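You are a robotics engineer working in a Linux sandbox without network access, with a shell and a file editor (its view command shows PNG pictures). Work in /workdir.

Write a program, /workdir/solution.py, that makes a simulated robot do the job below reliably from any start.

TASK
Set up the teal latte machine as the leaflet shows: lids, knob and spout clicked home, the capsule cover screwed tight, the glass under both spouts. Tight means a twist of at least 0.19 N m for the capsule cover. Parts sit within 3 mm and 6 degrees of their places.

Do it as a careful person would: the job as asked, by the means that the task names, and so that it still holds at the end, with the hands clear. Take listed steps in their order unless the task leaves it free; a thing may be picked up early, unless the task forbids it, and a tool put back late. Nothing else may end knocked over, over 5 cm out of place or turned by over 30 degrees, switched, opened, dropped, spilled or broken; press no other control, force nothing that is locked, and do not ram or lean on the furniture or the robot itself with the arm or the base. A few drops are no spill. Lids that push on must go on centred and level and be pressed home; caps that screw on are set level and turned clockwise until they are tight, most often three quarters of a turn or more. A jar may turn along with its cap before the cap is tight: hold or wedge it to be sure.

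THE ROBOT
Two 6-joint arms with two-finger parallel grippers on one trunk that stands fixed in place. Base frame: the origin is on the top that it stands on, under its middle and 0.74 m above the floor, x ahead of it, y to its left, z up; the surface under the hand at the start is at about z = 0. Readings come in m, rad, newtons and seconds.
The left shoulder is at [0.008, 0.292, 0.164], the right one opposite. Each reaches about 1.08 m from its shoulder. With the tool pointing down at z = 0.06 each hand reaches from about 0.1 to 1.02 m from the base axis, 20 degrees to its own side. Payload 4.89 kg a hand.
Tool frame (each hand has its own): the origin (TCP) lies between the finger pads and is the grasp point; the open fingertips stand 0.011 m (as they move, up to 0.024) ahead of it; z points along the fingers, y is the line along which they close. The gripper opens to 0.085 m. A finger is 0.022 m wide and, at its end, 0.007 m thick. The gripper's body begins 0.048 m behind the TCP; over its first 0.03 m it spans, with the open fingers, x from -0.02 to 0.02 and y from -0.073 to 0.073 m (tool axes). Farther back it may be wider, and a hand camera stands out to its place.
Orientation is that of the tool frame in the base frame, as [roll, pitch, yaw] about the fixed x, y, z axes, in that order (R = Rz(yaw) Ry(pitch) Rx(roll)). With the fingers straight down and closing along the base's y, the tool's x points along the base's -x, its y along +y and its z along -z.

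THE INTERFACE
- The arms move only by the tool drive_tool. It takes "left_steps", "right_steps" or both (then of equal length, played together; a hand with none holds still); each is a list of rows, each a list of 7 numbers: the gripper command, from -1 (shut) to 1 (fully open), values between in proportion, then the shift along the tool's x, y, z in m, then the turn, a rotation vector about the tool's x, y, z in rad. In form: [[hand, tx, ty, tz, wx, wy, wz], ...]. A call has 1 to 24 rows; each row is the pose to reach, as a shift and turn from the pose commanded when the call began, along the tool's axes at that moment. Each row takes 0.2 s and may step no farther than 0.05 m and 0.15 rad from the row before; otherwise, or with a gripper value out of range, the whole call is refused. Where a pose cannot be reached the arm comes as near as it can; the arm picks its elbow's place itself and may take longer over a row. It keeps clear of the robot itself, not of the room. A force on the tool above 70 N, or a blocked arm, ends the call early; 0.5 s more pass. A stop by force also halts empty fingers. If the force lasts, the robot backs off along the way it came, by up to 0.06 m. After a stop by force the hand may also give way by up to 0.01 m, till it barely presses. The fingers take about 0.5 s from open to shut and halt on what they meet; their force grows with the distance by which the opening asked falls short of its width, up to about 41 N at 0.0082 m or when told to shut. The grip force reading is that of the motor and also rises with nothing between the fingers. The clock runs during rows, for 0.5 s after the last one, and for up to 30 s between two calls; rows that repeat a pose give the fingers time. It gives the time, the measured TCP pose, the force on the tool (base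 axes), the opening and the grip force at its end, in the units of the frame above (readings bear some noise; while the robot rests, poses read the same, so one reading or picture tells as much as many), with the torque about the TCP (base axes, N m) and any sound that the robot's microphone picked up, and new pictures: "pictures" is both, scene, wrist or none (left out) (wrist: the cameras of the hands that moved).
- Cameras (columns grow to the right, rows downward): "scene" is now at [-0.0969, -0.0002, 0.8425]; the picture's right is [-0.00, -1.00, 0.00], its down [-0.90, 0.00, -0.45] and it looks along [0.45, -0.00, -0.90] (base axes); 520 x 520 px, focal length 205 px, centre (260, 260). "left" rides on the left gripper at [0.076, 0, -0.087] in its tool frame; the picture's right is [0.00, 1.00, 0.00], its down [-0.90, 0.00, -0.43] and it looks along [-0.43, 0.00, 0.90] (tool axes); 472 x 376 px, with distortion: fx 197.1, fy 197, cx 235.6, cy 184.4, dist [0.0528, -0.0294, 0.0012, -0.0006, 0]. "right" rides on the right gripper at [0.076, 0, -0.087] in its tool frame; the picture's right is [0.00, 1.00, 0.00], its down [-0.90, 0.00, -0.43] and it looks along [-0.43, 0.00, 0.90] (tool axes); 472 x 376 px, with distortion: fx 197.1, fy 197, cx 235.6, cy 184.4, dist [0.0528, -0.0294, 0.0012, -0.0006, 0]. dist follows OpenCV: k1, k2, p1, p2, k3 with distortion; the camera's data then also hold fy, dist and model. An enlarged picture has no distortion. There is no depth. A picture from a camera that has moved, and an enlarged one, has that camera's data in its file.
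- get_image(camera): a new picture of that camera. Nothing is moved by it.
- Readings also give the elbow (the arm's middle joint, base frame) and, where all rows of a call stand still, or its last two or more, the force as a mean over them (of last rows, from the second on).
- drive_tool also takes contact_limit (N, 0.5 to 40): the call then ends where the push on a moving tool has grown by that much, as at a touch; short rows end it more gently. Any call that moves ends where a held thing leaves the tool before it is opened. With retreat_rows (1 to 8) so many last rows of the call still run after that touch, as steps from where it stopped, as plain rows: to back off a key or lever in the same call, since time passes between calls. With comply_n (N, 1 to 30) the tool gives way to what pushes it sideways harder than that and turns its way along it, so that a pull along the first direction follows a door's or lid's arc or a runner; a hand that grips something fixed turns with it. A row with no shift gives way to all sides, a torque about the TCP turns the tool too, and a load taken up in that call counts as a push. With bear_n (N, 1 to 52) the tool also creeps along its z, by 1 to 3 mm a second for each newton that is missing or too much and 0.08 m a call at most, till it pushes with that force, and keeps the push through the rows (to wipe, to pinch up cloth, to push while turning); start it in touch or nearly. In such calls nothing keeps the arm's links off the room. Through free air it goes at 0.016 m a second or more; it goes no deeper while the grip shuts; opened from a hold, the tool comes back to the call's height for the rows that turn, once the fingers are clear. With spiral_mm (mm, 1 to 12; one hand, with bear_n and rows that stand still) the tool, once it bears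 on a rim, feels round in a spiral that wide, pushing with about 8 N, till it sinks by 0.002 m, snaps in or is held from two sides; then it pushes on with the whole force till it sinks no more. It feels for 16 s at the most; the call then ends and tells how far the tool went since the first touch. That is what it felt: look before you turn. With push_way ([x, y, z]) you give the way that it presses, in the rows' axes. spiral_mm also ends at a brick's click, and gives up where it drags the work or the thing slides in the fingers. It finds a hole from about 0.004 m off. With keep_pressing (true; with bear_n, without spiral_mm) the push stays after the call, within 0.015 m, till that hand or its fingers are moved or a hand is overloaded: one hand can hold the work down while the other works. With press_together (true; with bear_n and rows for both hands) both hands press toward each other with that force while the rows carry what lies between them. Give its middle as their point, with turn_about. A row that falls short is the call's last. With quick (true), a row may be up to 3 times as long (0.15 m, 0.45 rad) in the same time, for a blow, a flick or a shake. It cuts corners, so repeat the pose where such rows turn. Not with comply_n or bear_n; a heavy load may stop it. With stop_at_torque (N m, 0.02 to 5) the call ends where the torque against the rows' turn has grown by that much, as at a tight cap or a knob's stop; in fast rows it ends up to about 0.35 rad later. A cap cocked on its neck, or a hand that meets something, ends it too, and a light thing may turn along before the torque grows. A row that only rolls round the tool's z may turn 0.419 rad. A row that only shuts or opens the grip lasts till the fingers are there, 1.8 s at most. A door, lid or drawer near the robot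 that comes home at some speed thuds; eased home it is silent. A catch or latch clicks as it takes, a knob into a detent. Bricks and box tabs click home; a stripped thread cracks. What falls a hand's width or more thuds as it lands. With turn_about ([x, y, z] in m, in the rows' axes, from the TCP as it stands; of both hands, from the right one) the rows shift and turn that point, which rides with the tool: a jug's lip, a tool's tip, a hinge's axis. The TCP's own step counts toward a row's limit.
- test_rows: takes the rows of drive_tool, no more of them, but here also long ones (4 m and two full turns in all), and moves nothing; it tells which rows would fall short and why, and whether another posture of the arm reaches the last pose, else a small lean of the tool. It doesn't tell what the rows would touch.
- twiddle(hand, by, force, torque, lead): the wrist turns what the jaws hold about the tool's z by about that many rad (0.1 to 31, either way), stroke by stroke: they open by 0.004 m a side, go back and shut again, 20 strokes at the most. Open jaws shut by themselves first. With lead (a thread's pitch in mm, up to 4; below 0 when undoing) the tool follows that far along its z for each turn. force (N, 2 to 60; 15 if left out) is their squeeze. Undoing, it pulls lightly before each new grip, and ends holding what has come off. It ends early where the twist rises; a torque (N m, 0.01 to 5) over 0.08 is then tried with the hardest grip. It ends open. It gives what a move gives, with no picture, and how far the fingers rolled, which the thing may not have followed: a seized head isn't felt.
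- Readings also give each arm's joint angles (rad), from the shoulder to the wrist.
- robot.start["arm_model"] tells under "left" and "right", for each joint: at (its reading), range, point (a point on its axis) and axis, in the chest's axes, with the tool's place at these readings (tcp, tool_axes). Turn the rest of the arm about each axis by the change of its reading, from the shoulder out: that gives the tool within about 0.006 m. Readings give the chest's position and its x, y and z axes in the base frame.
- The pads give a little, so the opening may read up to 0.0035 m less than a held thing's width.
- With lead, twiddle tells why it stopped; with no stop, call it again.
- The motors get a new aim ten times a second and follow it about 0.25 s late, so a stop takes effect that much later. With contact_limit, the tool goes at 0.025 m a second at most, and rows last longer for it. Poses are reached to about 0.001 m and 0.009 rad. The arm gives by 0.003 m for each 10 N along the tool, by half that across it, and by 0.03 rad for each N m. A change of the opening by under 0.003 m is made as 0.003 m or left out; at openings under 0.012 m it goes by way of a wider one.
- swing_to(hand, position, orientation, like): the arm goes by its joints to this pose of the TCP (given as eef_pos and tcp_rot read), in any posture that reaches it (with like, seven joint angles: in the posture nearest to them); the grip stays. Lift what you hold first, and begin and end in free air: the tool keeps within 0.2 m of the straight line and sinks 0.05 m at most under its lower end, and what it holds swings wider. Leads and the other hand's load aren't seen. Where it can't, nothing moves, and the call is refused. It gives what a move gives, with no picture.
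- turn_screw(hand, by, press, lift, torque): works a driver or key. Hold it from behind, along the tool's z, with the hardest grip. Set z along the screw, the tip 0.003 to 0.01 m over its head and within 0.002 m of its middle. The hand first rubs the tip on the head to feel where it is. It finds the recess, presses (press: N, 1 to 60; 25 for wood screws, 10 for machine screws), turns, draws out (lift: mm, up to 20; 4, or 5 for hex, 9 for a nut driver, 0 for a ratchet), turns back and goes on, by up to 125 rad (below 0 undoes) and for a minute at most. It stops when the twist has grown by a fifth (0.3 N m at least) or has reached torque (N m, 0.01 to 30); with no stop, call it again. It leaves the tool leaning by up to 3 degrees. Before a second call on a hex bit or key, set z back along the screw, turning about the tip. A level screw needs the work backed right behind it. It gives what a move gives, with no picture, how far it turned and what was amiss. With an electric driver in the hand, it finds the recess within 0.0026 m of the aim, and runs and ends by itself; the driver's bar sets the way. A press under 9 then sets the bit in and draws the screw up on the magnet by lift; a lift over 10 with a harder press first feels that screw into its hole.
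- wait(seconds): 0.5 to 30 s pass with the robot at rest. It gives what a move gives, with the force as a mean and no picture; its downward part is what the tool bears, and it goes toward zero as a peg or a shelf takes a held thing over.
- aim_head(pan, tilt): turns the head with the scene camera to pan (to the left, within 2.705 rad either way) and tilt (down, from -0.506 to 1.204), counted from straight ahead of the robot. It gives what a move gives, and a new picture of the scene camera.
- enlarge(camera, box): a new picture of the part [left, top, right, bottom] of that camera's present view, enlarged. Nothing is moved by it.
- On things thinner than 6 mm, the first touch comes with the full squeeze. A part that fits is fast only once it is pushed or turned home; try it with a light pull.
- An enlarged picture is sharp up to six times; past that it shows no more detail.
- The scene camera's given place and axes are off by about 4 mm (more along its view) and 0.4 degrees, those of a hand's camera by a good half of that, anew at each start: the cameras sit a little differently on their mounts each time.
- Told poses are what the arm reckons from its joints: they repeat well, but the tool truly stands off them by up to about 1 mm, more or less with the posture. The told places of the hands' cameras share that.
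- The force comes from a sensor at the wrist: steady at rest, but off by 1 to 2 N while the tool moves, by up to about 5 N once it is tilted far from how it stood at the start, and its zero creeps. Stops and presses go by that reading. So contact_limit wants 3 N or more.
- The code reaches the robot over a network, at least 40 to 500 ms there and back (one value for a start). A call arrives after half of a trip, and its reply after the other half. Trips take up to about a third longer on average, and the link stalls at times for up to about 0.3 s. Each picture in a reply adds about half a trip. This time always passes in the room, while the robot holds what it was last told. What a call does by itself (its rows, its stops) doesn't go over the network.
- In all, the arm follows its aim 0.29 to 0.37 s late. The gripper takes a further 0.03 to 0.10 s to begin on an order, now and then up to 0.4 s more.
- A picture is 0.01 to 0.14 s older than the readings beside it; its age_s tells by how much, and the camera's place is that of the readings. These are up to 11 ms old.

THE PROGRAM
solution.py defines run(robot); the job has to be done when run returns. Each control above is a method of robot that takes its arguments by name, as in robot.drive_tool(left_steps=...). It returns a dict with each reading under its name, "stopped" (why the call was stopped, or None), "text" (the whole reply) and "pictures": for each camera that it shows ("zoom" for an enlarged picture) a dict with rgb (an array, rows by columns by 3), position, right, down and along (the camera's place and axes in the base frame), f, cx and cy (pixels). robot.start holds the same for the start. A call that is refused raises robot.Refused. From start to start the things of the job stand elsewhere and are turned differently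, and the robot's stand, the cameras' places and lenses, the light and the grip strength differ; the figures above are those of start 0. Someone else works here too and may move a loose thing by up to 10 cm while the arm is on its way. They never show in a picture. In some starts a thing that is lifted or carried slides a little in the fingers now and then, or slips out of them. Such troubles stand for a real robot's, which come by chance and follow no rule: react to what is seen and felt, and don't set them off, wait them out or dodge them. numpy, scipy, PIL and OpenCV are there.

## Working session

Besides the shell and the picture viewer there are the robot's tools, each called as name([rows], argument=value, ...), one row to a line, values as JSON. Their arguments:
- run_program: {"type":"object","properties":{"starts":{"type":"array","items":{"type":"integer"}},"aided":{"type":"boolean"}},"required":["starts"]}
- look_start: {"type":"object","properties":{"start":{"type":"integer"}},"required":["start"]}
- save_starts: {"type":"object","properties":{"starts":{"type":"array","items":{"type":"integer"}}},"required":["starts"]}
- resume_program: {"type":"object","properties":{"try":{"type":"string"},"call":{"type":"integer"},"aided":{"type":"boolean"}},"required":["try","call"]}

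Start 0 reads:
time: 0.0
left_eef_pos: [0.5567, 0.0721, 0.3692]
left_tcp_rot: [-3.141, 0.0, -3.141]
left_contact_force: [0.0, 0.0, 0.0]
left_moment: [0.0, 0.0, 0.0]
left_gripper_width: 0.0851
left_finger_force: 0.0
left_joint angles: [0.389, 0.239, 0.0, 1.244, 1.484, 1.571, 0.387]
left_elbow: [0.1501, 0.3749, 0.5772]
right_eef_pos: [0.5105, -0.3538, 0.3639]
right_tcp_rot: [-3.14, 0.0, 3.142]
right_contact_force: [0.0, 0.0, 0.0]
right_moment: [0.0, 0.0, 0.0]
right_gripper_width: 0.0851
right_finger_force: 0.0
right_joint angles: [-0.154, -0.134, 0.0, 1.651, 1.518, 1.571, -0.154]
right_elbow: [0.0051, -0.4039, 0.585]
chest position: [-0.0, -0.0001, 0.164]
chest axes: [[1.0, 0.0004, 0.0], [-0.0004, 1.0, 0.0], [0.0, 0.0, 1.0]]
head pan, tilt: [-0.003, 1.108]
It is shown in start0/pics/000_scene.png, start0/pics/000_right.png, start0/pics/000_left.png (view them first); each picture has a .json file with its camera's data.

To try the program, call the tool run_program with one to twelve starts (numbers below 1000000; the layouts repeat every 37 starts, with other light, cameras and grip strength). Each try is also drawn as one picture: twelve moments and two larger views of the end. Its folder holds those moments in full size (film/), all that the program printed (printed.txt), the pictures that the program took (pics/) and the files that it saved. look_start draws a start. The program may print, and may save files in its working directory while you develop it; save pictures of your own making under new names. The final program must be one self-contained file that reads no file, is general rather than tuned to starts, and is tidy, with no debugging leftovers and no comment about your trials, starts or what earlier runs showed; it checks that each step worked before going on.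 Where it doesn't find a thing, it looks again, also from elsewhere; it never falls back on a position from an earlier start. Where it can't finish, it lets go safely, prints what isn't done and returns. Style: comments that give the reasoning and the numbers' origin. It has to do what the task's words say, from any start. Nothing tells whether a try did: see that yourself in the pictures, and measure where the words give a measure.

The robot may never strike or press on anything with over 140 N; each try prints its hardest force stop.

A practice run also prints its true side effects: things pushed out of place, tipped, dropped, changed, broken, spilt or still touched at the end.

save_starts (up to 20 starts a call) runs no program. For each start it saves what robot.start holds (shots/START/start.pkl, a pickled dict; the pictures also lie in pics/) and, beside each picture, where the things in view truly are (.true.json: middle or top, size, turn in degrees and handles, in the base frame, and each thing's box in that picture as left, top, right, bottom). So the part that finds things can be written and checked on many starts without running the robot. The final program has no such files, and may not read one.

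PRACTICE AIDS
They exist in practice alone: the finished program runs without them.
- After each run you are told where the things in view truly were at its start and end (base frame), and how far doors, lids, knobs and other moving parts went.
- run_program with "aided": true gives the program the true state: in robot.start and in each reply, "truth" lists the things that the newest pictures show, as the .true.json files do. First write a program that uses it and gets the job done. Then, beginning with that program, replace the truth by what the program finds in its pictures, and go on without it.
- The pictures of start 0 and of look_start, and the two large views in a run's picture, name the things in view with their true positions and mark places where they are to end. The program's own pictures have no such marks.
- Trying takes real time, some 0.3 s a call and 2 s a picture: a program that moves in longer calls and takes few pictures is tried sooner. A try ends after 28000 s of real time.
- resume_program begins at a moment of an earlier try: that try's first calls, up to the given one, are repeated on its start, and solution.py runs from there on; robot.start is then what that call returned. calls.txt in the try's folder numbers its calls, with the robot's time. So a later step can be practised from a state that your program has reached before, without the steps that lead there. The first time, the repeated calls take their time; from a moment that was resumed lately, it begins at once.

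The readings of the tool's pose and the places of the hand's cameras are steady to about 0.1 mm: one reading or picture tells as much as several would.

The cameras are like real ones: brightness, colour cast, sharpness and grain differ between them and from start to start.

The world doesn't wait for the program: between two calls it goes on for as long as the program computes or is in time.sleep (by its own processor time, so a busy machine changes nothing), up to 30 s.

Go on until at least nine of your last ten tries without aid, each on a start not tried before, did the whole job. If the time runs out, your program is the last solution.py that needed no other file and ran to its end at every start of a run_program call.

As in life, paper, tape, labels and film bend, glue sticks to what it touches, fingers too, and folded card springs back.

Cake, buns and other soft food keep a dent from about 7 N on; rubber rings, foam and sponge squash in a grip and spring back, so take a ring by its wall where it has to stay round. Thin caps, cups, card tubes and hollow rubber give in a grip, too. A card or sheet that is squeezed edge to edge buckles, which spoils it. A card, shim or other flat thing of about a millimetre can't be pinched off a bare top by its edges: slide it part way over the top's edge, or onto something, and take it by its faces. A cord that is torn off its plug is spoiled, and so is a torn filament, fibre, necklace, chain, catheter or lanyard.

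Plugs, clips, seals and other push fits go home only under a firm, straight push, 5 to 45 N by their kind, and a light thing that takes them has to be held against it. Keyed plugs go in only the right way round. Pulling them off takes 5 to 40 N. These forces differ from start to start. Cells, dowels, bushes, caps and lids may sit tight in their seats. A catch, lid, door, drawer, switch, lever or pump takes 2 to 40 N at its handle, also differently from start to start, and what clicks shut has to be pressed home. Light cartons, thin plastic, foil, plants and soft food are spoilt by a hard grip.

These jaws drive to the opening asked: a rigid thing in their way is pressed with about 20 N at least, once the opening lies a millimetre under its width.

```bash
cd /workdir; ls -laR . | head -50; cat start0/pics/*.json; nproc; free -g; python3 -V; pip list 2>/dev/null
```

```text
.:
total 16
drwxr-xr-x  4 agent agent 4096 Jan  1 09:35 .
drwxr-xr-x 22 root  root  4096 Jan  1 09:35 ..
drwxr-xr-x  2 agent agent 4096 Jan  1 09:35 pics
drwxr-xr-x  3 agent agent 4096 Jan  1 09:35 start0

./pics:
total 8
drwxr-xr-x 2 agent agent 4096 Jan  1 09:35 .
drwxr-xr-x 4 agent agent 4096 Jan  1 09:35 ..

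./start0:
total 12
drwxr-xr-x 3 agent agent 4096 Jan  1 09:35 .
drwxr-xr-x 4 agent agent 4096 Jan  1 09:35 ..
drwxr-xr-x 2 agent agent 4096 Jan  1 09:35 pics

./start0/pics:
total 916
drwxr-xr-x 2 agent agent   4096 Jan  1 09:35 .
drwxr-xr-x 3 agent agent   4096 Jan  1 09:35 ..
-rw-r--r-- 1 agent agent    274 Jan  1  1970 000_left.json
-rw-r--r-- 1 agent agent 270709 Jan  1  1970 000_left.png
-rw-r--r-- 1 agent agent    275 Jan  1  1970 000_right.json
-rw-r--r-- 1 agent agent 236648 Jan  1  1970 000_right.png
-rw-r--r-- 1 agent agent    198 Jan  1  1970 000_scene.json
-rw-r--r-- 1 agent agent 404901 Jan  1  1970 000_scene.png
{"position": [0.4814, 0.0719, 0.4566], "right": [0.0002, 1.0, 0.0007], "down": [0.9022, -0.0005, 0.4312], "along": [0.4312, 0.0006, -0.9022], "f": 197.1, "cx": 235.6, "cy": 184.4, "fy": 197.0, "dist": [0.0528, -0.0294, 0.0012, -0.0006, 0], "model": "radial", "age_s": 0.045}{"position": [0.436, -0.3529, 0.4512], "right": [0.0001, 1.0, -0.0005], "down": [0.9022, 0.0002, 0.4312], "along": [0.4312, -0.0005, -0.9022], "f": 197.1, "cx": 235.6, "cy": 184.4, "fy": 197.0, "dist": [0.0528, -0.0294, 0.0012, -0.0006, 0], "model": "radial", "age_s": 0.055}{"position": [-0.0969, -0.0002, 0.8425], "right": [-0.0024, -1.0, 0.0], "down": [-0.8952, 0.0021, -0.4458], "along": [0.4457, -0.0011, -0.8952], "f": 204.9, "cx": 260.0, "cy": 260.0, "age_s": 0.048}2
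               total        used        free      shared  buff/cache   available
Mem:               3           0           3           0           0           3
Swap:              0           0           0
Python 3.13.15
```

View /workdir/start0/pics/000_scene.png

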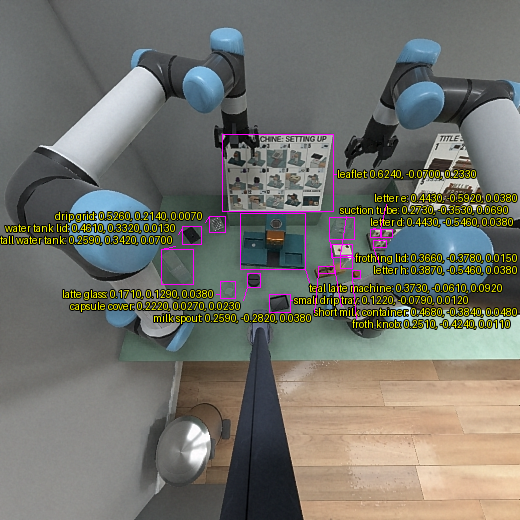

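View /workdir/start0/pics/000_left.png

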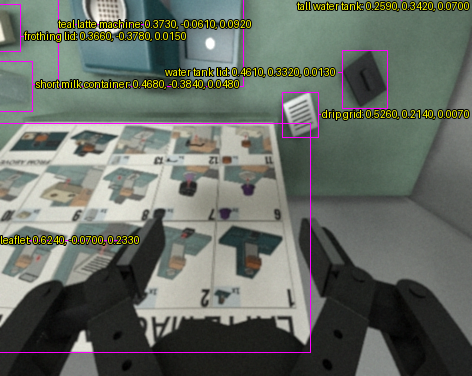

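View /workdir/start0/pics/000_right.png

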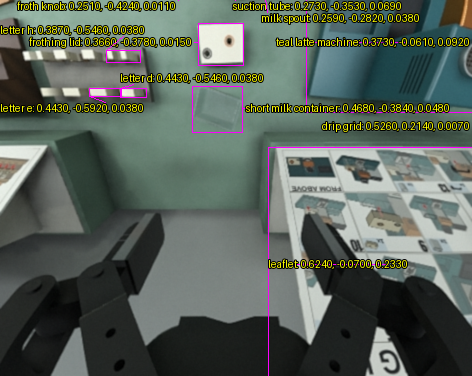

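save_starts(starts=[0,1,2,3,4,5,6,7,8,9,10,11])

```text
shots/0: start.pkl, pics/000_scene.true.json, pics/000_right.true.json, pics/000_left.true.json
shots/1: start.pkl, pics/000_scene.true.json, pics/000_right.true.json, pics/000_left.true.json
shots/2: start.pkl, pics/000_scene.true.json, pics/000_right.true.json, pics/000_left.true.json
shots/3: start.pkl, pics/000_scene.true.json, pics/000_right.true.json, pics/000_left.true.json
shots/4: start.pkl, pics/000_scene.true.json, pics/000_right.true.json, pics/000_left.true.json
shots/5: start.pkl, pics/000_scene.true.json, pics/000_right.true.json, pics/000_left.true.json
shots/6: start.pkl, pics/000_scene.true.json, pics/000_right.true.json, pics/000_left.true.json
shots/7: start.pkl, pics/000_scene.true.json, pics/000_right.true.json, pics/000_left.true.json
shots/8: start.pkl, pics/000_scene.true.json, pics/000_right.true.json, pics/000_left.true.json
shots/9: start.pkl, pics/000_scene.true.json, pics/000_right.true.json, pics/000_left.true.json
shots/10: start.pkl, pics/000_scene.true.json, pics/000_right.true.json, pics/000_left.true.json
shots/11: start.pkl, pics/000_scene.true.json, pics/000_right.true.json, pics/000_left.true.json
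```

```bash
cd /workdir; python3 -c "
import numpy, scipy, cv2, PIL
print(numpy.__version__, scipy.__version__, cv2.__version__, PIL.__version__)
"; python3 -c "import matplotlib; print(matplotlib.__version__)"; python3 -c "import numba" ; python3 -c "import sklearn"; python3 -c "import torch"; which gcc cc g++; ls -R shots | head -40
```

```text
2.3.5 1.16.1 4.12.0 12.3.0
shots:
0
1
10
11
2
3
4
5
6
7
8
9

shots/0:
pics
start.pkl

shots/0/pics:
000_left.json
000_left.png
000_left.true.json
000_right.json
000_right.png
000_right.true.json
000_scene.json
000_scene.png
000_scene.true.json

shots/1:
pics
start.pkl

shots/1/pics:
000_left.json
000_left.png
000_left.true.json
000_right.json
000_right.png
000_right.true.jsonTraceback (most recent call last):
  File "<string>", line 1, in <module>
    import matplotlib; print(matplotlib.__version__)
    ^^^^^^^^^^^^^^^^^
ModuleNotFoundError: No module named 'matplotlib'
Traceback (most recent call last):
  File "<string>", line 1, in <module>
    import numba
ModuleNotFoundError: No module named 'numba'
Traceback (most recent call last):
  File "<string>", line 1, in <module>
    import sklearn
ModuleNotFoundError: No module named 'sklearn'
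Traceback (most recent call last):
  File "<string>", line 1, in <module>
    import torch
ModuleNotFoundError: No module named 'torch'
which: no gcc in (/usr/local/sbin:/usr/local/bin:/usr/sbin:/usr/bin:/sbin:/bin)
which: no cc in (/usr/local/sbin:/usr/local/bin:/usr/sbin:/usr/bin:/sbin:/bin)
which: no g++ in (/usr/local/sbin:/usr/local/bin:/usr/sbin:/usr/bin:/sbin:/bin)
```

```bash
cd /workdir; cat shots/0/pics/000_scene.true.json; echo; python3 -c "
import pickle
s=pickle.load(open('shots/0/start.pkl','rb'))
for k,v in s.items():
    if k=='pictures':
        for c,p in v.items(): print(c,{a:(b.shape if hasattr(b,'shape') and b.ndim>1 else b) for a,b in p.items()})
    else: print(k,':',v)
"
```

```text
{"time_s": 0.0, "things": [{"name": "teal latte machine", "centre": [0.373, -0.061, 0.092], "size": [0.286, 0.17, 0.183], "yaw": -94.0, "tilt": 0, "foot_top_z": [0.0, 0.183], "box": [240, 213, 305, 269]}, {"name": "small drip tray", "centre": [0.122, -0.079, 0.012], "size": [0.056, 0.074, 0.024], "yaw": -168.0, "tilt": 0, "foot_top_z": [0.0, 0.024], "box": [269, 294, 290, 312]}, {"name": "drip grid", "centre": [0.526, 0.214, 0.007], "size": [0.056, 0.074, 0.014], "yaw": 114.0, "tilt": 0, "foot_top_z": [0.0, 0.014], "box": [209, 216, 225, 232]}, {"name": "tall water tank", "centre": [0.259, 0.342, 0.07], "size": [0.085, 0.054, 0.14], "yaw": -142.0, "tilt": 0, "foot_top_z": [0.0, 0.14], "box": [161, 249, 193, 284]}, {"name": "short milk container", "centre": [0.468, -0.384, 0.048], "size": [0.075, 0.054, 0.095], "yaw": 72.0, "tilt": 0, "foot_top_z": [0.0, 0.095], "box": [329, 217, 354, 239]}, {"name": "suction tube", "centre": [0.273, -0.353, 0.069], "size": [0.016, 0.016, 0.125], "yaw": -79.0, "tilt": 0, "foot_top_z": [0.006, 0.131], "box": [340, 255, 352, 268]}, {"name":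 "latte glass", "centre": [0.171, 0.129, 0.038], "size": [0.055, 0.055, 0.076], "yaw": -28.0, "tilt": 0, "foot_top_z": [0.0, 0.076], "box": [220, 281, 235, 298]}, {"name": "water tank lid", "centre": [0.461, 0.332, 0.013], "size": [0.086, 0.055, 0.026], "yaw": -142.0, "tilt": 0, "foot_top_z": [0.0, 0.026], "box": [182, 226, 201, 244]}, {"name": "capsule cover", "centre": [0.222, 0.027, 0.023], "size": [0.055, 0.055, 0.046], "yaw": -92.0, "tilt": 0, "foot_top_z": [0.0, 0.046], "box": [247, 273, 260, 287]}, {"name": "frothing lid", "centre": [0.366, -0.378, 0.015], "size": [0.076, 0.055, 0.03], "yaw": 92.0, "tilt": 0, "foot_top_z": [0.0, 0.03], "box": [331, 244, 352, 257]}, {"name": "froth knob", "centre": [0.251, -0.424, 0.011], "size": [0.028, 0.028, 0.022], "yaw": -26.0, "tilt": 0, "foot_top_z": [0.0, 0.022], "box": [352, 270, 360, 278]}, {"name": "milk spout", "centre": [0.259, -0.282, 0.038], "size": [0.064, 0.016, 0.03], "yaw": -79.0, "tilt": 3, "foot_top_z": [0.022, 0.055], "box": [318, 266, 334, 273]}, {"name": "leaflet", "centre": [0.624, -0.07, 0.233], "size": [0.42, 0.193, 0.265], "yaw": -90.0, "tilt": 0, "foot_top_z": [0.1, 0.365], "box": [222, 134, 333, 211]}, {"name": "letter d", "centre": [0.443, -0.546, 0.038], "size": [0.034, 0.012, 0.057], "yaw": -90.0, "tilt": 0, "foot_top_z": [0.009, 0.066], "box": [370, 229, 381, 237]}, {"name": "letter h", "centre": [0.387, -0.546, 0.038], "size": [0.034, 0.012, 0.057], "yaw": -90.0, "tilt": 0, "foot_top_z": [0.009, 0.066], "box": [373, 240, 386, 247]}, {"name": "letter e", "centre": [0.443, -0.592, 0.038], "size": [0.034, 0.012, 0.057], "yaw": -90.0, "tilt": 0, "foot_top_z": [0.009, 0.066], "box": [380, 229, 392, 237]}]}
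stopped : None
text : time: 0.0
left_eef_pos: [0.5567, 0.0721, 0.3692]
left_tcp_rot: [-3.141, 0.0, -3.141]
left_contact_force: [0.0, 0.0, 0.0]
left_moment: [0.0, 0.0, 0.0]
left_gripper_width: 0.0851
left_finger_force: 0.0
left_joint angles: [0.389, 0.239, 0.0, 1.244, 1.484, 1.571, 0.387]
left_elbow: [0.1501, 0.3749, 0.5772]
right_eef_pos: [0.5105, -0.3538, 0.3639]
right_tcp_rot: [-3.14, 0.0, 3.142]
right_contact_force: [0.0, 0.0, 0.0]
right_moment: [0.0, 0.0, 0.0]
right_gripper_width: 0.0851
right_finger_force: 0.0
right_joint angles: [-0.154, -0.134, 0.0, 1.651, 1.518, 1.571, -0.154]
right_elbow: [0.0051, -0.4039, 0.585]
chest position: [-0.0, -0.0001, 0.164]
chest axes: [[1.0, 0.0004, 0.0], [-0.0004, 1.0, 0.0], [0.0, 0.0, 1.0]]
head pan, tilt: [-0.003, 1.108]
time : 0.0
left_eef_pos : [0.5567, 0.0721, 0.3692]
left_tcp_rot : [-3.141, 0.0, -3.141]
left_contact_force : [0.0, 0.0, 0.0]
left_moment : [0.0, 0.0, 0.0]
left_gripper_width : 0.0851
left_finger_force : 0.0
left_joint angles : [0.389, 0.239, 0.0, 1.244, 1.484, 1.571, 0.387]
left_elbow : [0.1501, 0.3749, 0.5772]
right_eef_pos : [0.5105, -0.3538, 0.3639]
right_tcp_rot : [-3.14, 0.0, 3.142]
right_contact_force : [0.0, 0.0, 0.0]
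right_moment : [0.0, 0.0, 0.0]
right_gripper_width : 0.0851
right_finger_force : 0.0
right_joint angles : [-0.154, -0.134, 0.0, 1.651, 1.518, 1.571, -0.154]
right_elbow : [0.0051, -0.4039, 0.585]
chest position : [-0.0, -0.0001, 0.164]
chest axes : [[1.0, 0.0004, 0.0], [-0.0004, 1.0, 0.0], [0.0, 0.0, 1.0]]
head pan, tilt : [-0.003, 1.108]
scene {'position': array([-9.690e-02, -2.000e-04,  8.425e-01]), 'right': array([-0.0024, -1.    ,  0.    ]), 'down': array([-0.8952,  0.0021, -0.4458]), 'along': array([ 0.4457, -0.0011, -0.8952]), 'f': 204.9, 'cx': 260.0, 'cy': 260.0, 'age_s': 0.048, 'rgb': (520, 520, 3)}
right {'position': array([ 0.436 , -0.3529,  0.4512]), 'right': array([ 1.e-04,  1.e+00, -5.e-04]), 'down': array([9.022e-01, 2.000e-04, 4.312e-01]), 'along': array([ 4.312e-01, -5.000e-04, -9.022e-01]), 'f': 197.1, 'cx': 235.6, 'cy': 184.4, 'fy': 197.0, 'dist': array([ 0.0528, -0.0294,  0.0012, -0.0006,  0.    ]), 'model': 'radial', 'age_s': 0.055, 'rgb': (376, 472, 3)}
left {'position': array([0.4814, 0.0719, 0.4566]), 'right': array([2.e-04, 1.e+00, 7.e-04]), 'down': array([ 9.022e-01, -5.000e-04,  4.312e-01]), 'along': array([ 4.312e-01,  6.000e-04, -9.022e-01]), 'f': 197.1, 'cx': 235.6, 'cy': 184.4, 'fy': 197.0, 'dist': array([ 0.0528, -0.0294,  0.0012, -0.0006,  0.    ]), 'model': 'radial', 'age_s': 0.045, 'rgb': (376, 472, 3)}
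arm_model : {'left': {'at': [0.38834, 0.23946, 0.0, 1.24372, 1.4837, 1.57115, 0.38834], 'range': [[-2.96706, 2.96706], [-1.65806, 1.95477], [0.0, 0.0], [0.03491, 2.86234], [-1.15192, 4.76475], [-2.96706, 2.96706], [-3.05433, 3.05433]], 'point': [[0.06, 0.42, 0.0], [0.0077, 0.2923, 0.0], [0.0077, 0.2923, 0.0], [0.1506, 0.3754, 0.4129], [0.512, 0.2275, 0.4472], [0.464, 0.1099, 0.4472], [0.5566, 0.0721, 0.3473]], 'axis': [[0.0, 0.0, -1.0], [0.3787, 0.9255, 0.0], [0.0, 0.0, 0.0], [0.3787, 0.9255, 0.0], [-0.3787, -0.9255, 0.0], [0.9255, -0.3787, 0.0006], [-0.0007, -0.0002, 1.0]], 'slides': [False, False, False, False, False, False, False], 'tcp': [0.5567, 0.0721, 0.2052], 'tool_axes': [[-1.0, 0.0001, -0.0007], [0.0001, 1.0, 0.0002], [0.0007, 0.0002, -1.0]]}, 'right': {'at': [-0.15359, -0.13369, 0.0, 1.65126, 1.51826, 1.57167, -0.15376], 'range': [[-2.96706, 2.96706], [-1.65806, 1.95477], [0.0, 0.0], [0.03491, 2.86234], [-1.15192, 4.76475], [-2.96706, 2.96706], [-3.05433, 3.05433]], 'point': [[0.06, -0.42, 0.0], [0.0811, -0.2836, 0.0], [0.0811, -0.2836, 0.0], [0.0051, -0.4044, 0.4212], [0.3919, -0.4643, 0.4421], [0.4114, -0.3388, 0.4421], [0.5102, -0.3542, 0.3422]], 'axis': [[0.0, 0.0, 1.0], [0.153, 0.9882, 0.0], [0.0, 0.0, 0.0], [0.153, 0.9882, 0.0], [-0.153, -0.9882, 0.0], [-0.9882, 0.153, -0.0007], [0.0006, -0.0009, -1.0]], 'slides': [False, False, False, False, False, False, False], 'tcp': [0.5103, -0.3543, 0.2001], 'tool_axes': [[-1.0, -0.0001, -0.0006], [-0.0001, 1.0, -0.0009], [0.0006, -0.0009, -1.0]]}}
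```

```bash
cd /workdir; python3 -c "
from PIL import Image
W=Image.new('RGB',(520*4,520*3))
for i in range(12):
    W.paste(Image.open(f'shots/{i}/pics/000_scene.png'),(520*(i%4),520*(i//4)))
W.save('pics/m.png')
"
```

```text
(no output)
```

View /workdir/pics/m.png

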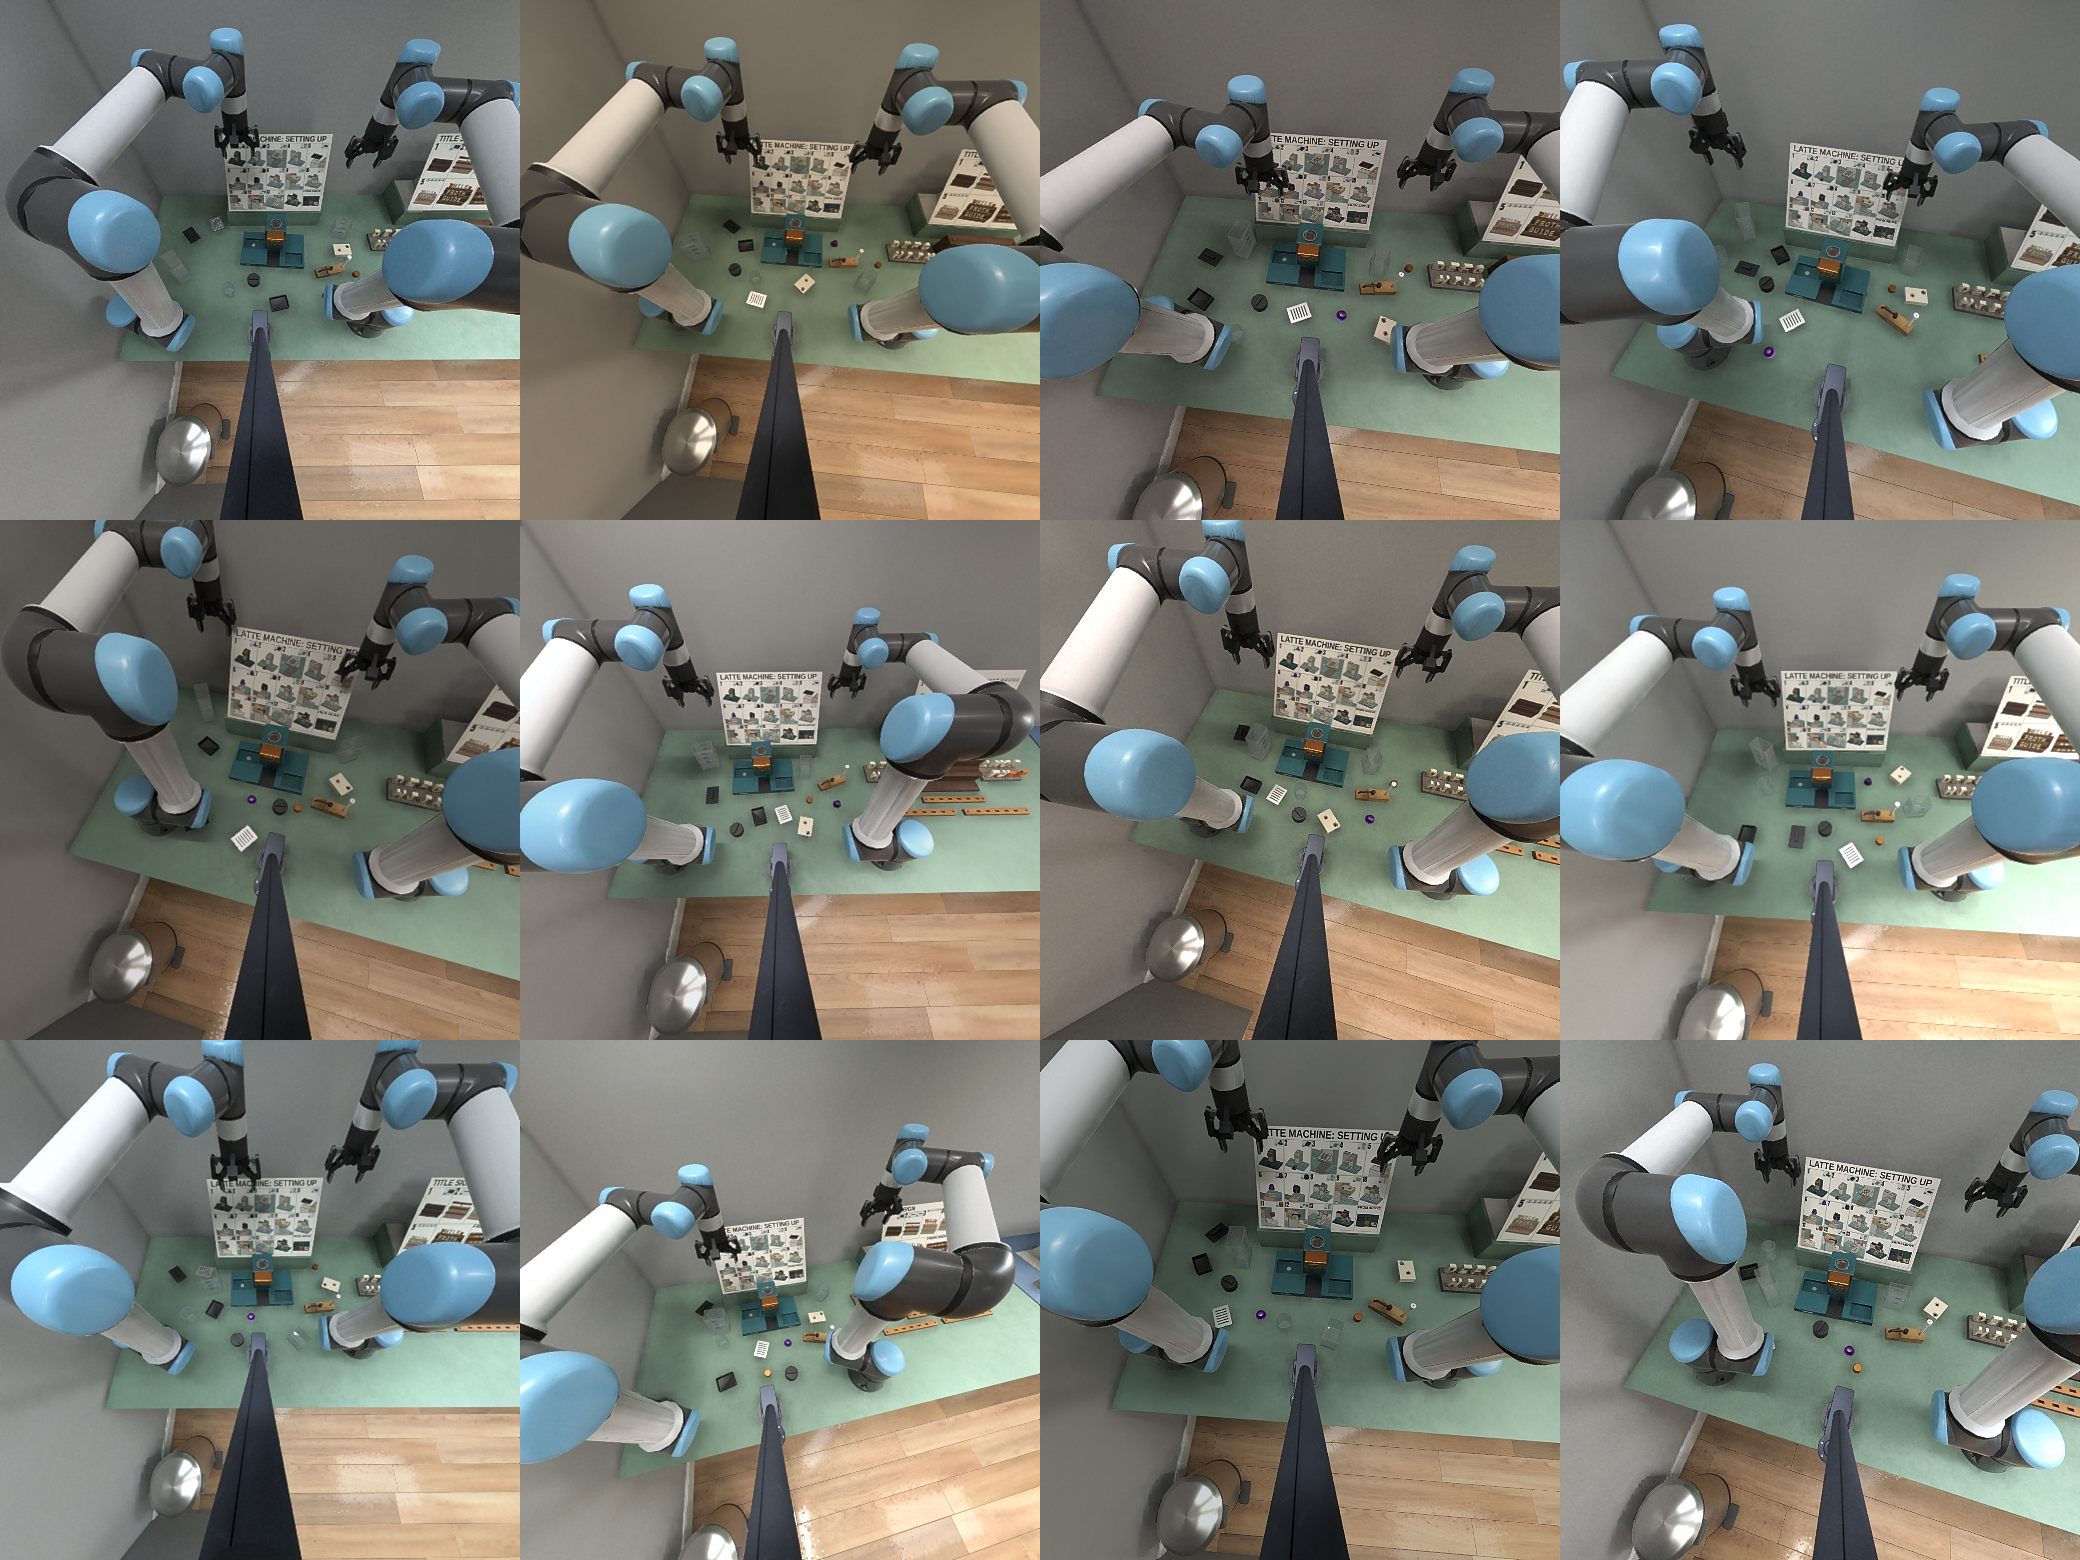

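```bash
cd /workdir; cat > solution.py <<'EOF'
import numpy as np
def run(robot):
    r = robot.enlarge(camera='scene', box=[738-520+0, 130, 338, 215]) if False else None
    for box in ([745-520,135,335,215],):
        pass
    s = robot.start
    print(s.keys())
    if 'truth' in s: print(s['truth'])
    for box in ([195,145,305,230],[195,160,240,200],[225,160,270,200],[260,160,305,200],[195,190,240,230],[225,190,270,230],[260,190,305,230],[205,215,285,285],[160,240,240,320],[230,250,330,330]):
        r = robot.enlarge(camera='scene', box=box)
        print(r['text'], {k:(v.shape if k=='rgb' else v) for k,v in r['pictures']['zoom'].items()})
EOF
```

```text
(no output)
```

run_program(starts=[5], aided=true)

```text
start 5: the program ran to its end; ended at 5 s after 10 calls; force stops 0; side effects: none; picture: runs/002_start5/film.png
truly, at the start (base frame, m): teal latte machine middle [0.407, 0.072, 0.092], turned -87.0 degrees; small drip tray middle [0.209, 0.085, 0.012], turned 105.0 degrees; drip grid middle [0.217, -0.019, 0.007], turned -70.0 degrees; tall water tank middle [0.49, 0.337, 0.07], turned 102.0 degrees; purple coffee capsule middle [0.263, -0.261, 0.013], turned -55.0 degrees; short milk container middle [0.435, -0.127, 0.048], turned 0.0 degrees; suction tube middle [0.381, -0.293, 0.069], turned -71.0 degrees; water tank lid middle [0.315, 0.303, 0.013], turned -174.0 degrees; capsule cover middle [0.149, 0.175, 0.023], turned 159.0 degrees; frothing lid middle [0.157, -0.109, 0.015], turned -13.0 degrees; froth knob middle [0.282, -0.139, 0.011], turned -66.0 degrees; milk spout middle [0.358, -0.224, 0.038], turned -71.0 degrees; leaflet middle [0.624, 0.03, 0.233], turned -90.0 degrees; letter d middle [0.443, -0.446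, 0.038], turned -90.0 degrees; letter e middle [0.443, -0.492, 0.038], turned -90.0 degrees; drying block middle [0.366, -0.249, 0.018], turned -71.0 degrees
truly, at the end (base frame, m): teal latte machine middle [0.407, 0.072, 0.092], turned -87.0 degrees; small drip tray middle [0.209, 0.085, 0.012], turned 105.0 degrees; drip grid middle [0.217, -0.019, 0.007], turned -70.0 degrees; tall water tank middle [0.49, 0.337, 0.07], turned 102.0 degrees; purple coffee capsule middle [0.263, -0.261, 0.013], turned -55.0 degrees; short milk container middle [0.435, -0.127, 0.048], turned 0.0 degrees; suction tube middle [0.381, -0.293, 0.069], turned -71.0 degrees; water tank lid middle [0.315, 0.303, 0.013], turned -174.0 degrees; capsule cover middle [0.149, 0.175, 0.023], turned 159.0 degrees; frothing lid middle [0.157, -0.109, 0.015], turned -13.0 degrees; froth knob middle [0.282, -0.139, 0.011], turned -66.0 degrees; milk spout middle [0.358, -0.224, 0.038], turned -71.0 degrees; leaflet middle [0.624, 0.03, 0.233], turned -90.0 degrees; letter d middle [0.443, -0.446, 0.038], turned -90.0 degrees; letter e middle [0.443, -0.492, 0.038], turned -90.0 degrees; drying block middle [0.366, -0.249, 0.018], turned -71.0 degrees
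': 1184.4, 'age_s': 0.045, 'rgb': (520, 520, 3)}
11.56 times; it has an f, cx and cy of its own {'position': array([-0.0929, -0.0013,  0.8463]), 'right': array([-0.019 , -0.9998,  0.    ]), 'down': array([-0.8673,  0.0165, -0.4976]), 'along': array([ 0.4975, -0.0095, -0.8674]), 'f': 2337.6, 'cx': 404.4, 'cy': 1184.4, 'age_s': 0.047, 'rgb': (520, 520, 3)}
11.56 times; it has an f, cx and cy of its own {'position': array([-0.0929, -0.0013,  0.8463]), 'right': array([-0.019 , -0.9998,  0.    ]), 'down': array([-0.8673,  0.0165, -0.4976]), 'along': array([ 0.4975, -0.0095, -0.8674]), 'f': 2337.6, 'cx': 0.0, 'cy': 1184.4, 'age_s': 0.039, 'rgb': (520, 520, 3)}
11.56 times; it has an f, cx and cy of its own {'position': array([-0.0929, -0.0013,  0.8463]), 'right': array([-0.019 , -0.9998,  0.    ]), 'down': array([-0.8673,  0.0165, -0.4976]), 'along': array([ 0.4975, -0.0095, -0.8674]), 'f': 2337.6, 'cx': 751.1, 'cy': 837.8, 'age_s': 0.027, 'rgb': (520, 520, 3)}
11.56 times; it has an f, cx and cy of its own {'position': array([-0.0929, -0.0013,  0.8463]), 'right': array([-0.019 , -0.9998,  0.    ]), 'down': array([-0.8673,  0.0165, -0.4976]), 'along': array([ 0.4975, -0.0095, -0.8674]), 'f': 2337.6, 'cx': 404.4, 'cy': 837.8, 'age_s': 0.039, 'rgb': (520, 520, 3)}
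11.56 times; it has an f, cx and cy of its own {'position': array([-0.0929, -0.0013,  0.8463]), 'right': array([-0.019 , -0.9998,  0.    ]), 'down': array([-0.8673,  0.0165, -0.4976]), 'along': array([ 0.4975, -0.0095, -0.8674]), 'f': 2337.6, 'cx': 0.0, 'cy': 837.8, 'age_s': 0.037, 'rgb': (520, 520, 3)}
6.50 times; it has an f, cx and cy of its own {'position': array([-0.0929, -0.0013,  0.8463]), 'right': array([-0.019 , -0.9998,  0.    ]), 'down': array([-0.8673,  0.0165, -0.4976]), 'along': array([ 0.4975, -0.0095, -0.8674]), 'f': 1314.9, 'cx': 357.5, 'cy': 325.0, 'age_s': 0.023, 'rgb': (520, 520, 3)}
6.50 times; it has an f, cx and cy of its own {'position': array([-0.0929, -0.0013,  0.8463]), 'right': array([-0.019 , -0.9998,  0.    ]), 'down': array([-0.8673,  0.0165, -0.4976]), 'along': array([ 0.4975, -0.0095, -0.8674]), 'f': 1314.9, 'cx': 650.0, 'cy': 130.0, 'age_s': 0.038, 'rgb': (520, 520, 3)}
5.20 times; it has an f, cx and cy of its own {'position': array([-0.0929, -0.0013,  0.8463]), 'right': array([-0.019 , -0.9998,  0.    ]), 'down': array([-0.8673,  0.0165, -0.4976]), 'along': array([ 0.4975, -0.0095, -0.8674]), 'f': 1051.9, 'cx': 156.0, 'cy': 104.0, 'age_s': 0.036, 'rgb': (520, 520, 3)}
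```

```bash
cd /workdir; ls -R runs | head -60; cat runs/002_start5/calls.txt; head -c 3000 runs/002_start5/printed.txt
```

```text
runs:
002_start5

runs/002_start5:
calls.txt
film
film.png
pics
printed.txt
solution.py

runs/002_start5/film:
00_0s.png
01_0s.png
02_0s.png
03_0s.png
04_0s.png
05_0s.png
06_5s.png
07_5s.png
08_5s.png
09_5s.png
10_5s.png
11_5s.png

runs/002_start5/pics:
000_left.json
000_left.png
000_right.json
000_right.png
000_scene.json
000_scene.png
001_zoom.json
001_zoom.png
002_zoom.json
002_zoom.png
003_zoom.json
003_zoom.png
004_zoom.json
004_zoom.png
005_zoom.json
005_zoom.png
006_zoom.json
006_zoom.png
007_zoom.json
007_zoom.png
008_zoom.json
008_zoom.png
009_zoom.json
009_zoom.png
010_zoom.json
010_zoom.png
1 0.2 s enlarge
2 0.7 s enlarge
3 1.2 s enlarge
4 1.8 s enlarge
5 2.3 s enlarge
6 2.9 s enlarge
7 3.4 s enlarge
8 3.9 s enlarge
9 4.4 s enlarge
10 4.9 s enlarge
dict_keys(['stopped', 'text', 'time', 'left_eef_pos', 'left_tcp_rot', 'left_contact_force', 'left_moment', 'left_gripper_width', 'left_finger_force', 'left_joint angles', 'left_elbow', 'right_eef_pos', 'right_tcp_rot', 'right_contact_force', 'right_moment', 'right_gripper_width', 'right_finger_force', 'right_joint angles', 'right_elbow', 'chest position', 'chest axes', 'head pan, tilt', 'truth', 'pictures', 'arm_model'])
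[{'name': 'teal latte machine', 'centre': [0.407, 0.072, 0.092], 'size': [0.286, 0.17, 0.183], 'yaw': -87.0, 'tilt': 0, 'foot_top_z': [0.0, 0.183]}, {'name': 'small drip tray', 'centre': [0.209, 0.085, 0.012], 'size': [0.056, 0.074, 0.024], 'yaw': 105.0, 'tilt': 0, 'foot_top_z': [0.0, 0.024]}, {'name': 'drip grid', 'centre': [0.217, -0.019, 0.007], 'size': [0.056, 0.074, 0.014], 'yaw': -70.0, 'tilt': 0, 'foot_top_z': [0.0, 0.014]}, {'name': 'tall water tank', 'centre': [0.49, 0.337, 0.07], 'size': [0.085, 0.054, 0.14], 'yaw': 102.0, 'tilt': 0, 'foot_top_z': [0.0, 0.14]}, {'name': 'purple coffee capsule', 'centre': [0.263, -0.261, 0.013], 'size': [0.037, 0.037, 0.026], 'yaw': -55.0, 'tilt': 0, 'foot_top_z': [0.0, 0.026]}, {'name': 'short milk container', 'centre': [0.435, -0.127, 0.048], 'size': [0.075, 0.054, 0.095], 'yaw': 0.0, 'tilt': 0, 'foot_top_z': [0.0, 0.095]}, {'name': 'suction tube', 'centre': [0.381, -0.293, 0.069], 'size': [0.016, 0.016, 0.125], 'yaw': -71.0, 'tilt': 0, 'foot_top_z': [0.006, 0.131]}, {'name': 'water tank lid', 'centre': [0.315, 0.303, 0.013], 'size': [0.086, 0.055, 0.026], 'yaw': -174.0, 'tilt': 0, 'foot_top_z': [0.0, 0.026]}, {'name': 'capsule cover', 'centre': [0.149, 0.175, 0.023], 'size': [0.055, 0.055, 0.046], 'yaw': 159.0, 'tilt': 0, 'foot_top_z': [0.0, 0.046]}, {'name': 'frothing lid', 'centre': [0.157, -0.109, 0.015], 'size': [0.076, 0.055, 0.03], 'yaw': -13.0, 'tilt': 0, 'foot_top_z': [0.0, 0.03]}, {'name': 'froth knob', 'centre': [0.282, -0.139, 0.011], 'size': [0.028, 0.028, 0.022], 'yaw': -66.0, 'tilt': 0, 'foot_top_z': [0.0, 0.022]}, {'name': 'milk spout', 'centre': [0.358, -0.224, 0.038], 'size': [0.064, 0.016, 0.03], 'yaw': -71.0, 'tilt': 3, 'foot_top_z': [0.022, 0.055]}, {'name': 'leaflet', 'centre': [0.624, 0.03, 0.233], 'size':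 [0.42, 0.193, 0.265], 'yaw': -90.0, 'tilt': 0, 'foot_top_z': [0.1, 0.365]}, {'name': 'letter d', 'centre': [0.443, -0.446, 0.038], 'size': [0.034, 0.012, 0.057], 'yaw': -90.0, 'tilt': 0, 'foot_top_z': [0.009, 0.066]}, {'name': 'letter e', 'centre': [0.443, -0.492, 0.038], 'size': [0.034, 0.012, 0.057], 'yaw': -90.0, 'tilt': 0, 'foot_top_z': [0.009, 0.066]}, {'name': 'drying block', 'centre': [0.366, -0.249, 0.018], 'size': [0.125, 0.04, 0.036], 'yaw': -71.0, 'tilt': 0, 'foot_top_z': [0.0, 0.036]}]
4.73 times; it has an f, cx and cy of its own {'position': array([-0.0929, -0.0013,  0.8463]), 'right': array([-0.019 , -0.9998,  0.    ]), 'down': array([-0.8673,  0.0165, -0.4976]), 'along': array([ 0.4975, -0.0095, -0.8674]), 'f': 956.3, 'cx': 307.3, 'cy': 602.7, '
```

View /workdir/runs/002_start5/film.png

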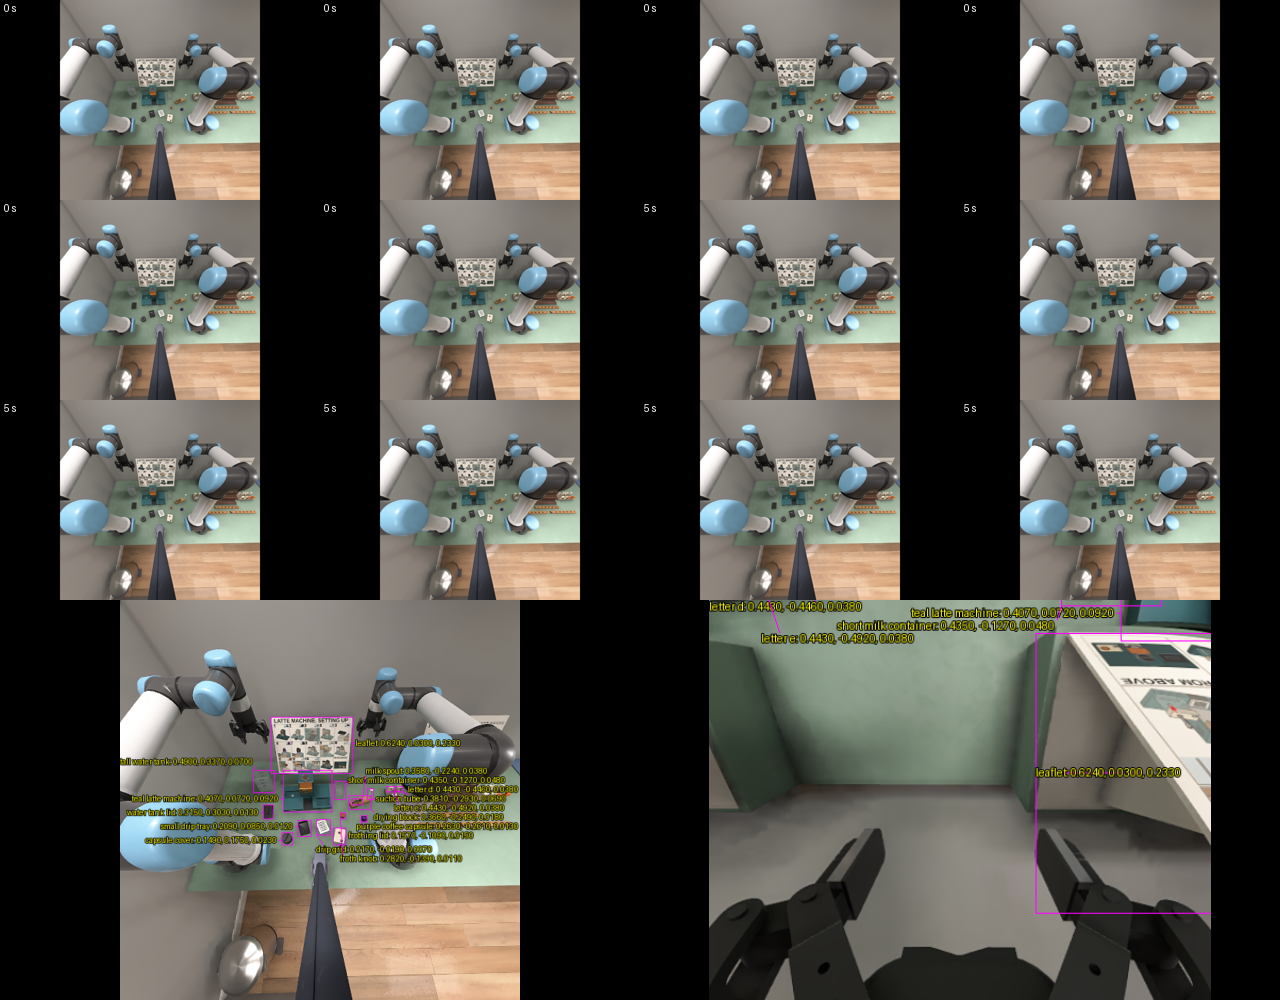

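```bash
cd /workdir; mkdir -p tools; cat > tools/mont.py <<'EOF'
import sys
from PIL import Image, ImageDraw
def mont(files, out, cols=3, size=None, label=True):
    ims=[Image.open(f).convert('RGB') if isinstance(f,str) else f for f in files]
    if size: ims=[i.resize((size,int(i.height*size/i.width)),Image.LANCZOS) for i in ims]
    w=max(i.width for i in ims); h=max(i.height for i in ims)
    rows=(len(ims)+cols-1)//cols
    W=Image.new('RGB',(w*cols,h*rows))
    d=ImageDraw.Draw(W)
    for k,i in enumerate(ims):
        W.paste(i,(w*(k%cols),h*(k//cols)))
        if label and isinstance(files[k],str): d.text((w*(k%cols)+3,h*(k//cols)+3),files[k].split('/')[-1][:-4],fill=(255,255,0))
    W.save(out)
if __name__=='__main__':
    cols=int(sys.argv[1]); size=int(sys.argv[2])
    mont(sys.argv[3:],'pics/m.png',cols,size or None)
EOF
python3 tools/mont.py 3 0 runs/002_start5/pics/00[2-7]_zoom.png; cp pics/m.png pics/leaf.png; python3 tools/mont.py 2 0 runs/002_start5/pics/00[189]_zoom.png runs/002_start5/pics/010_zoom.png
```

```text
(no output)
```

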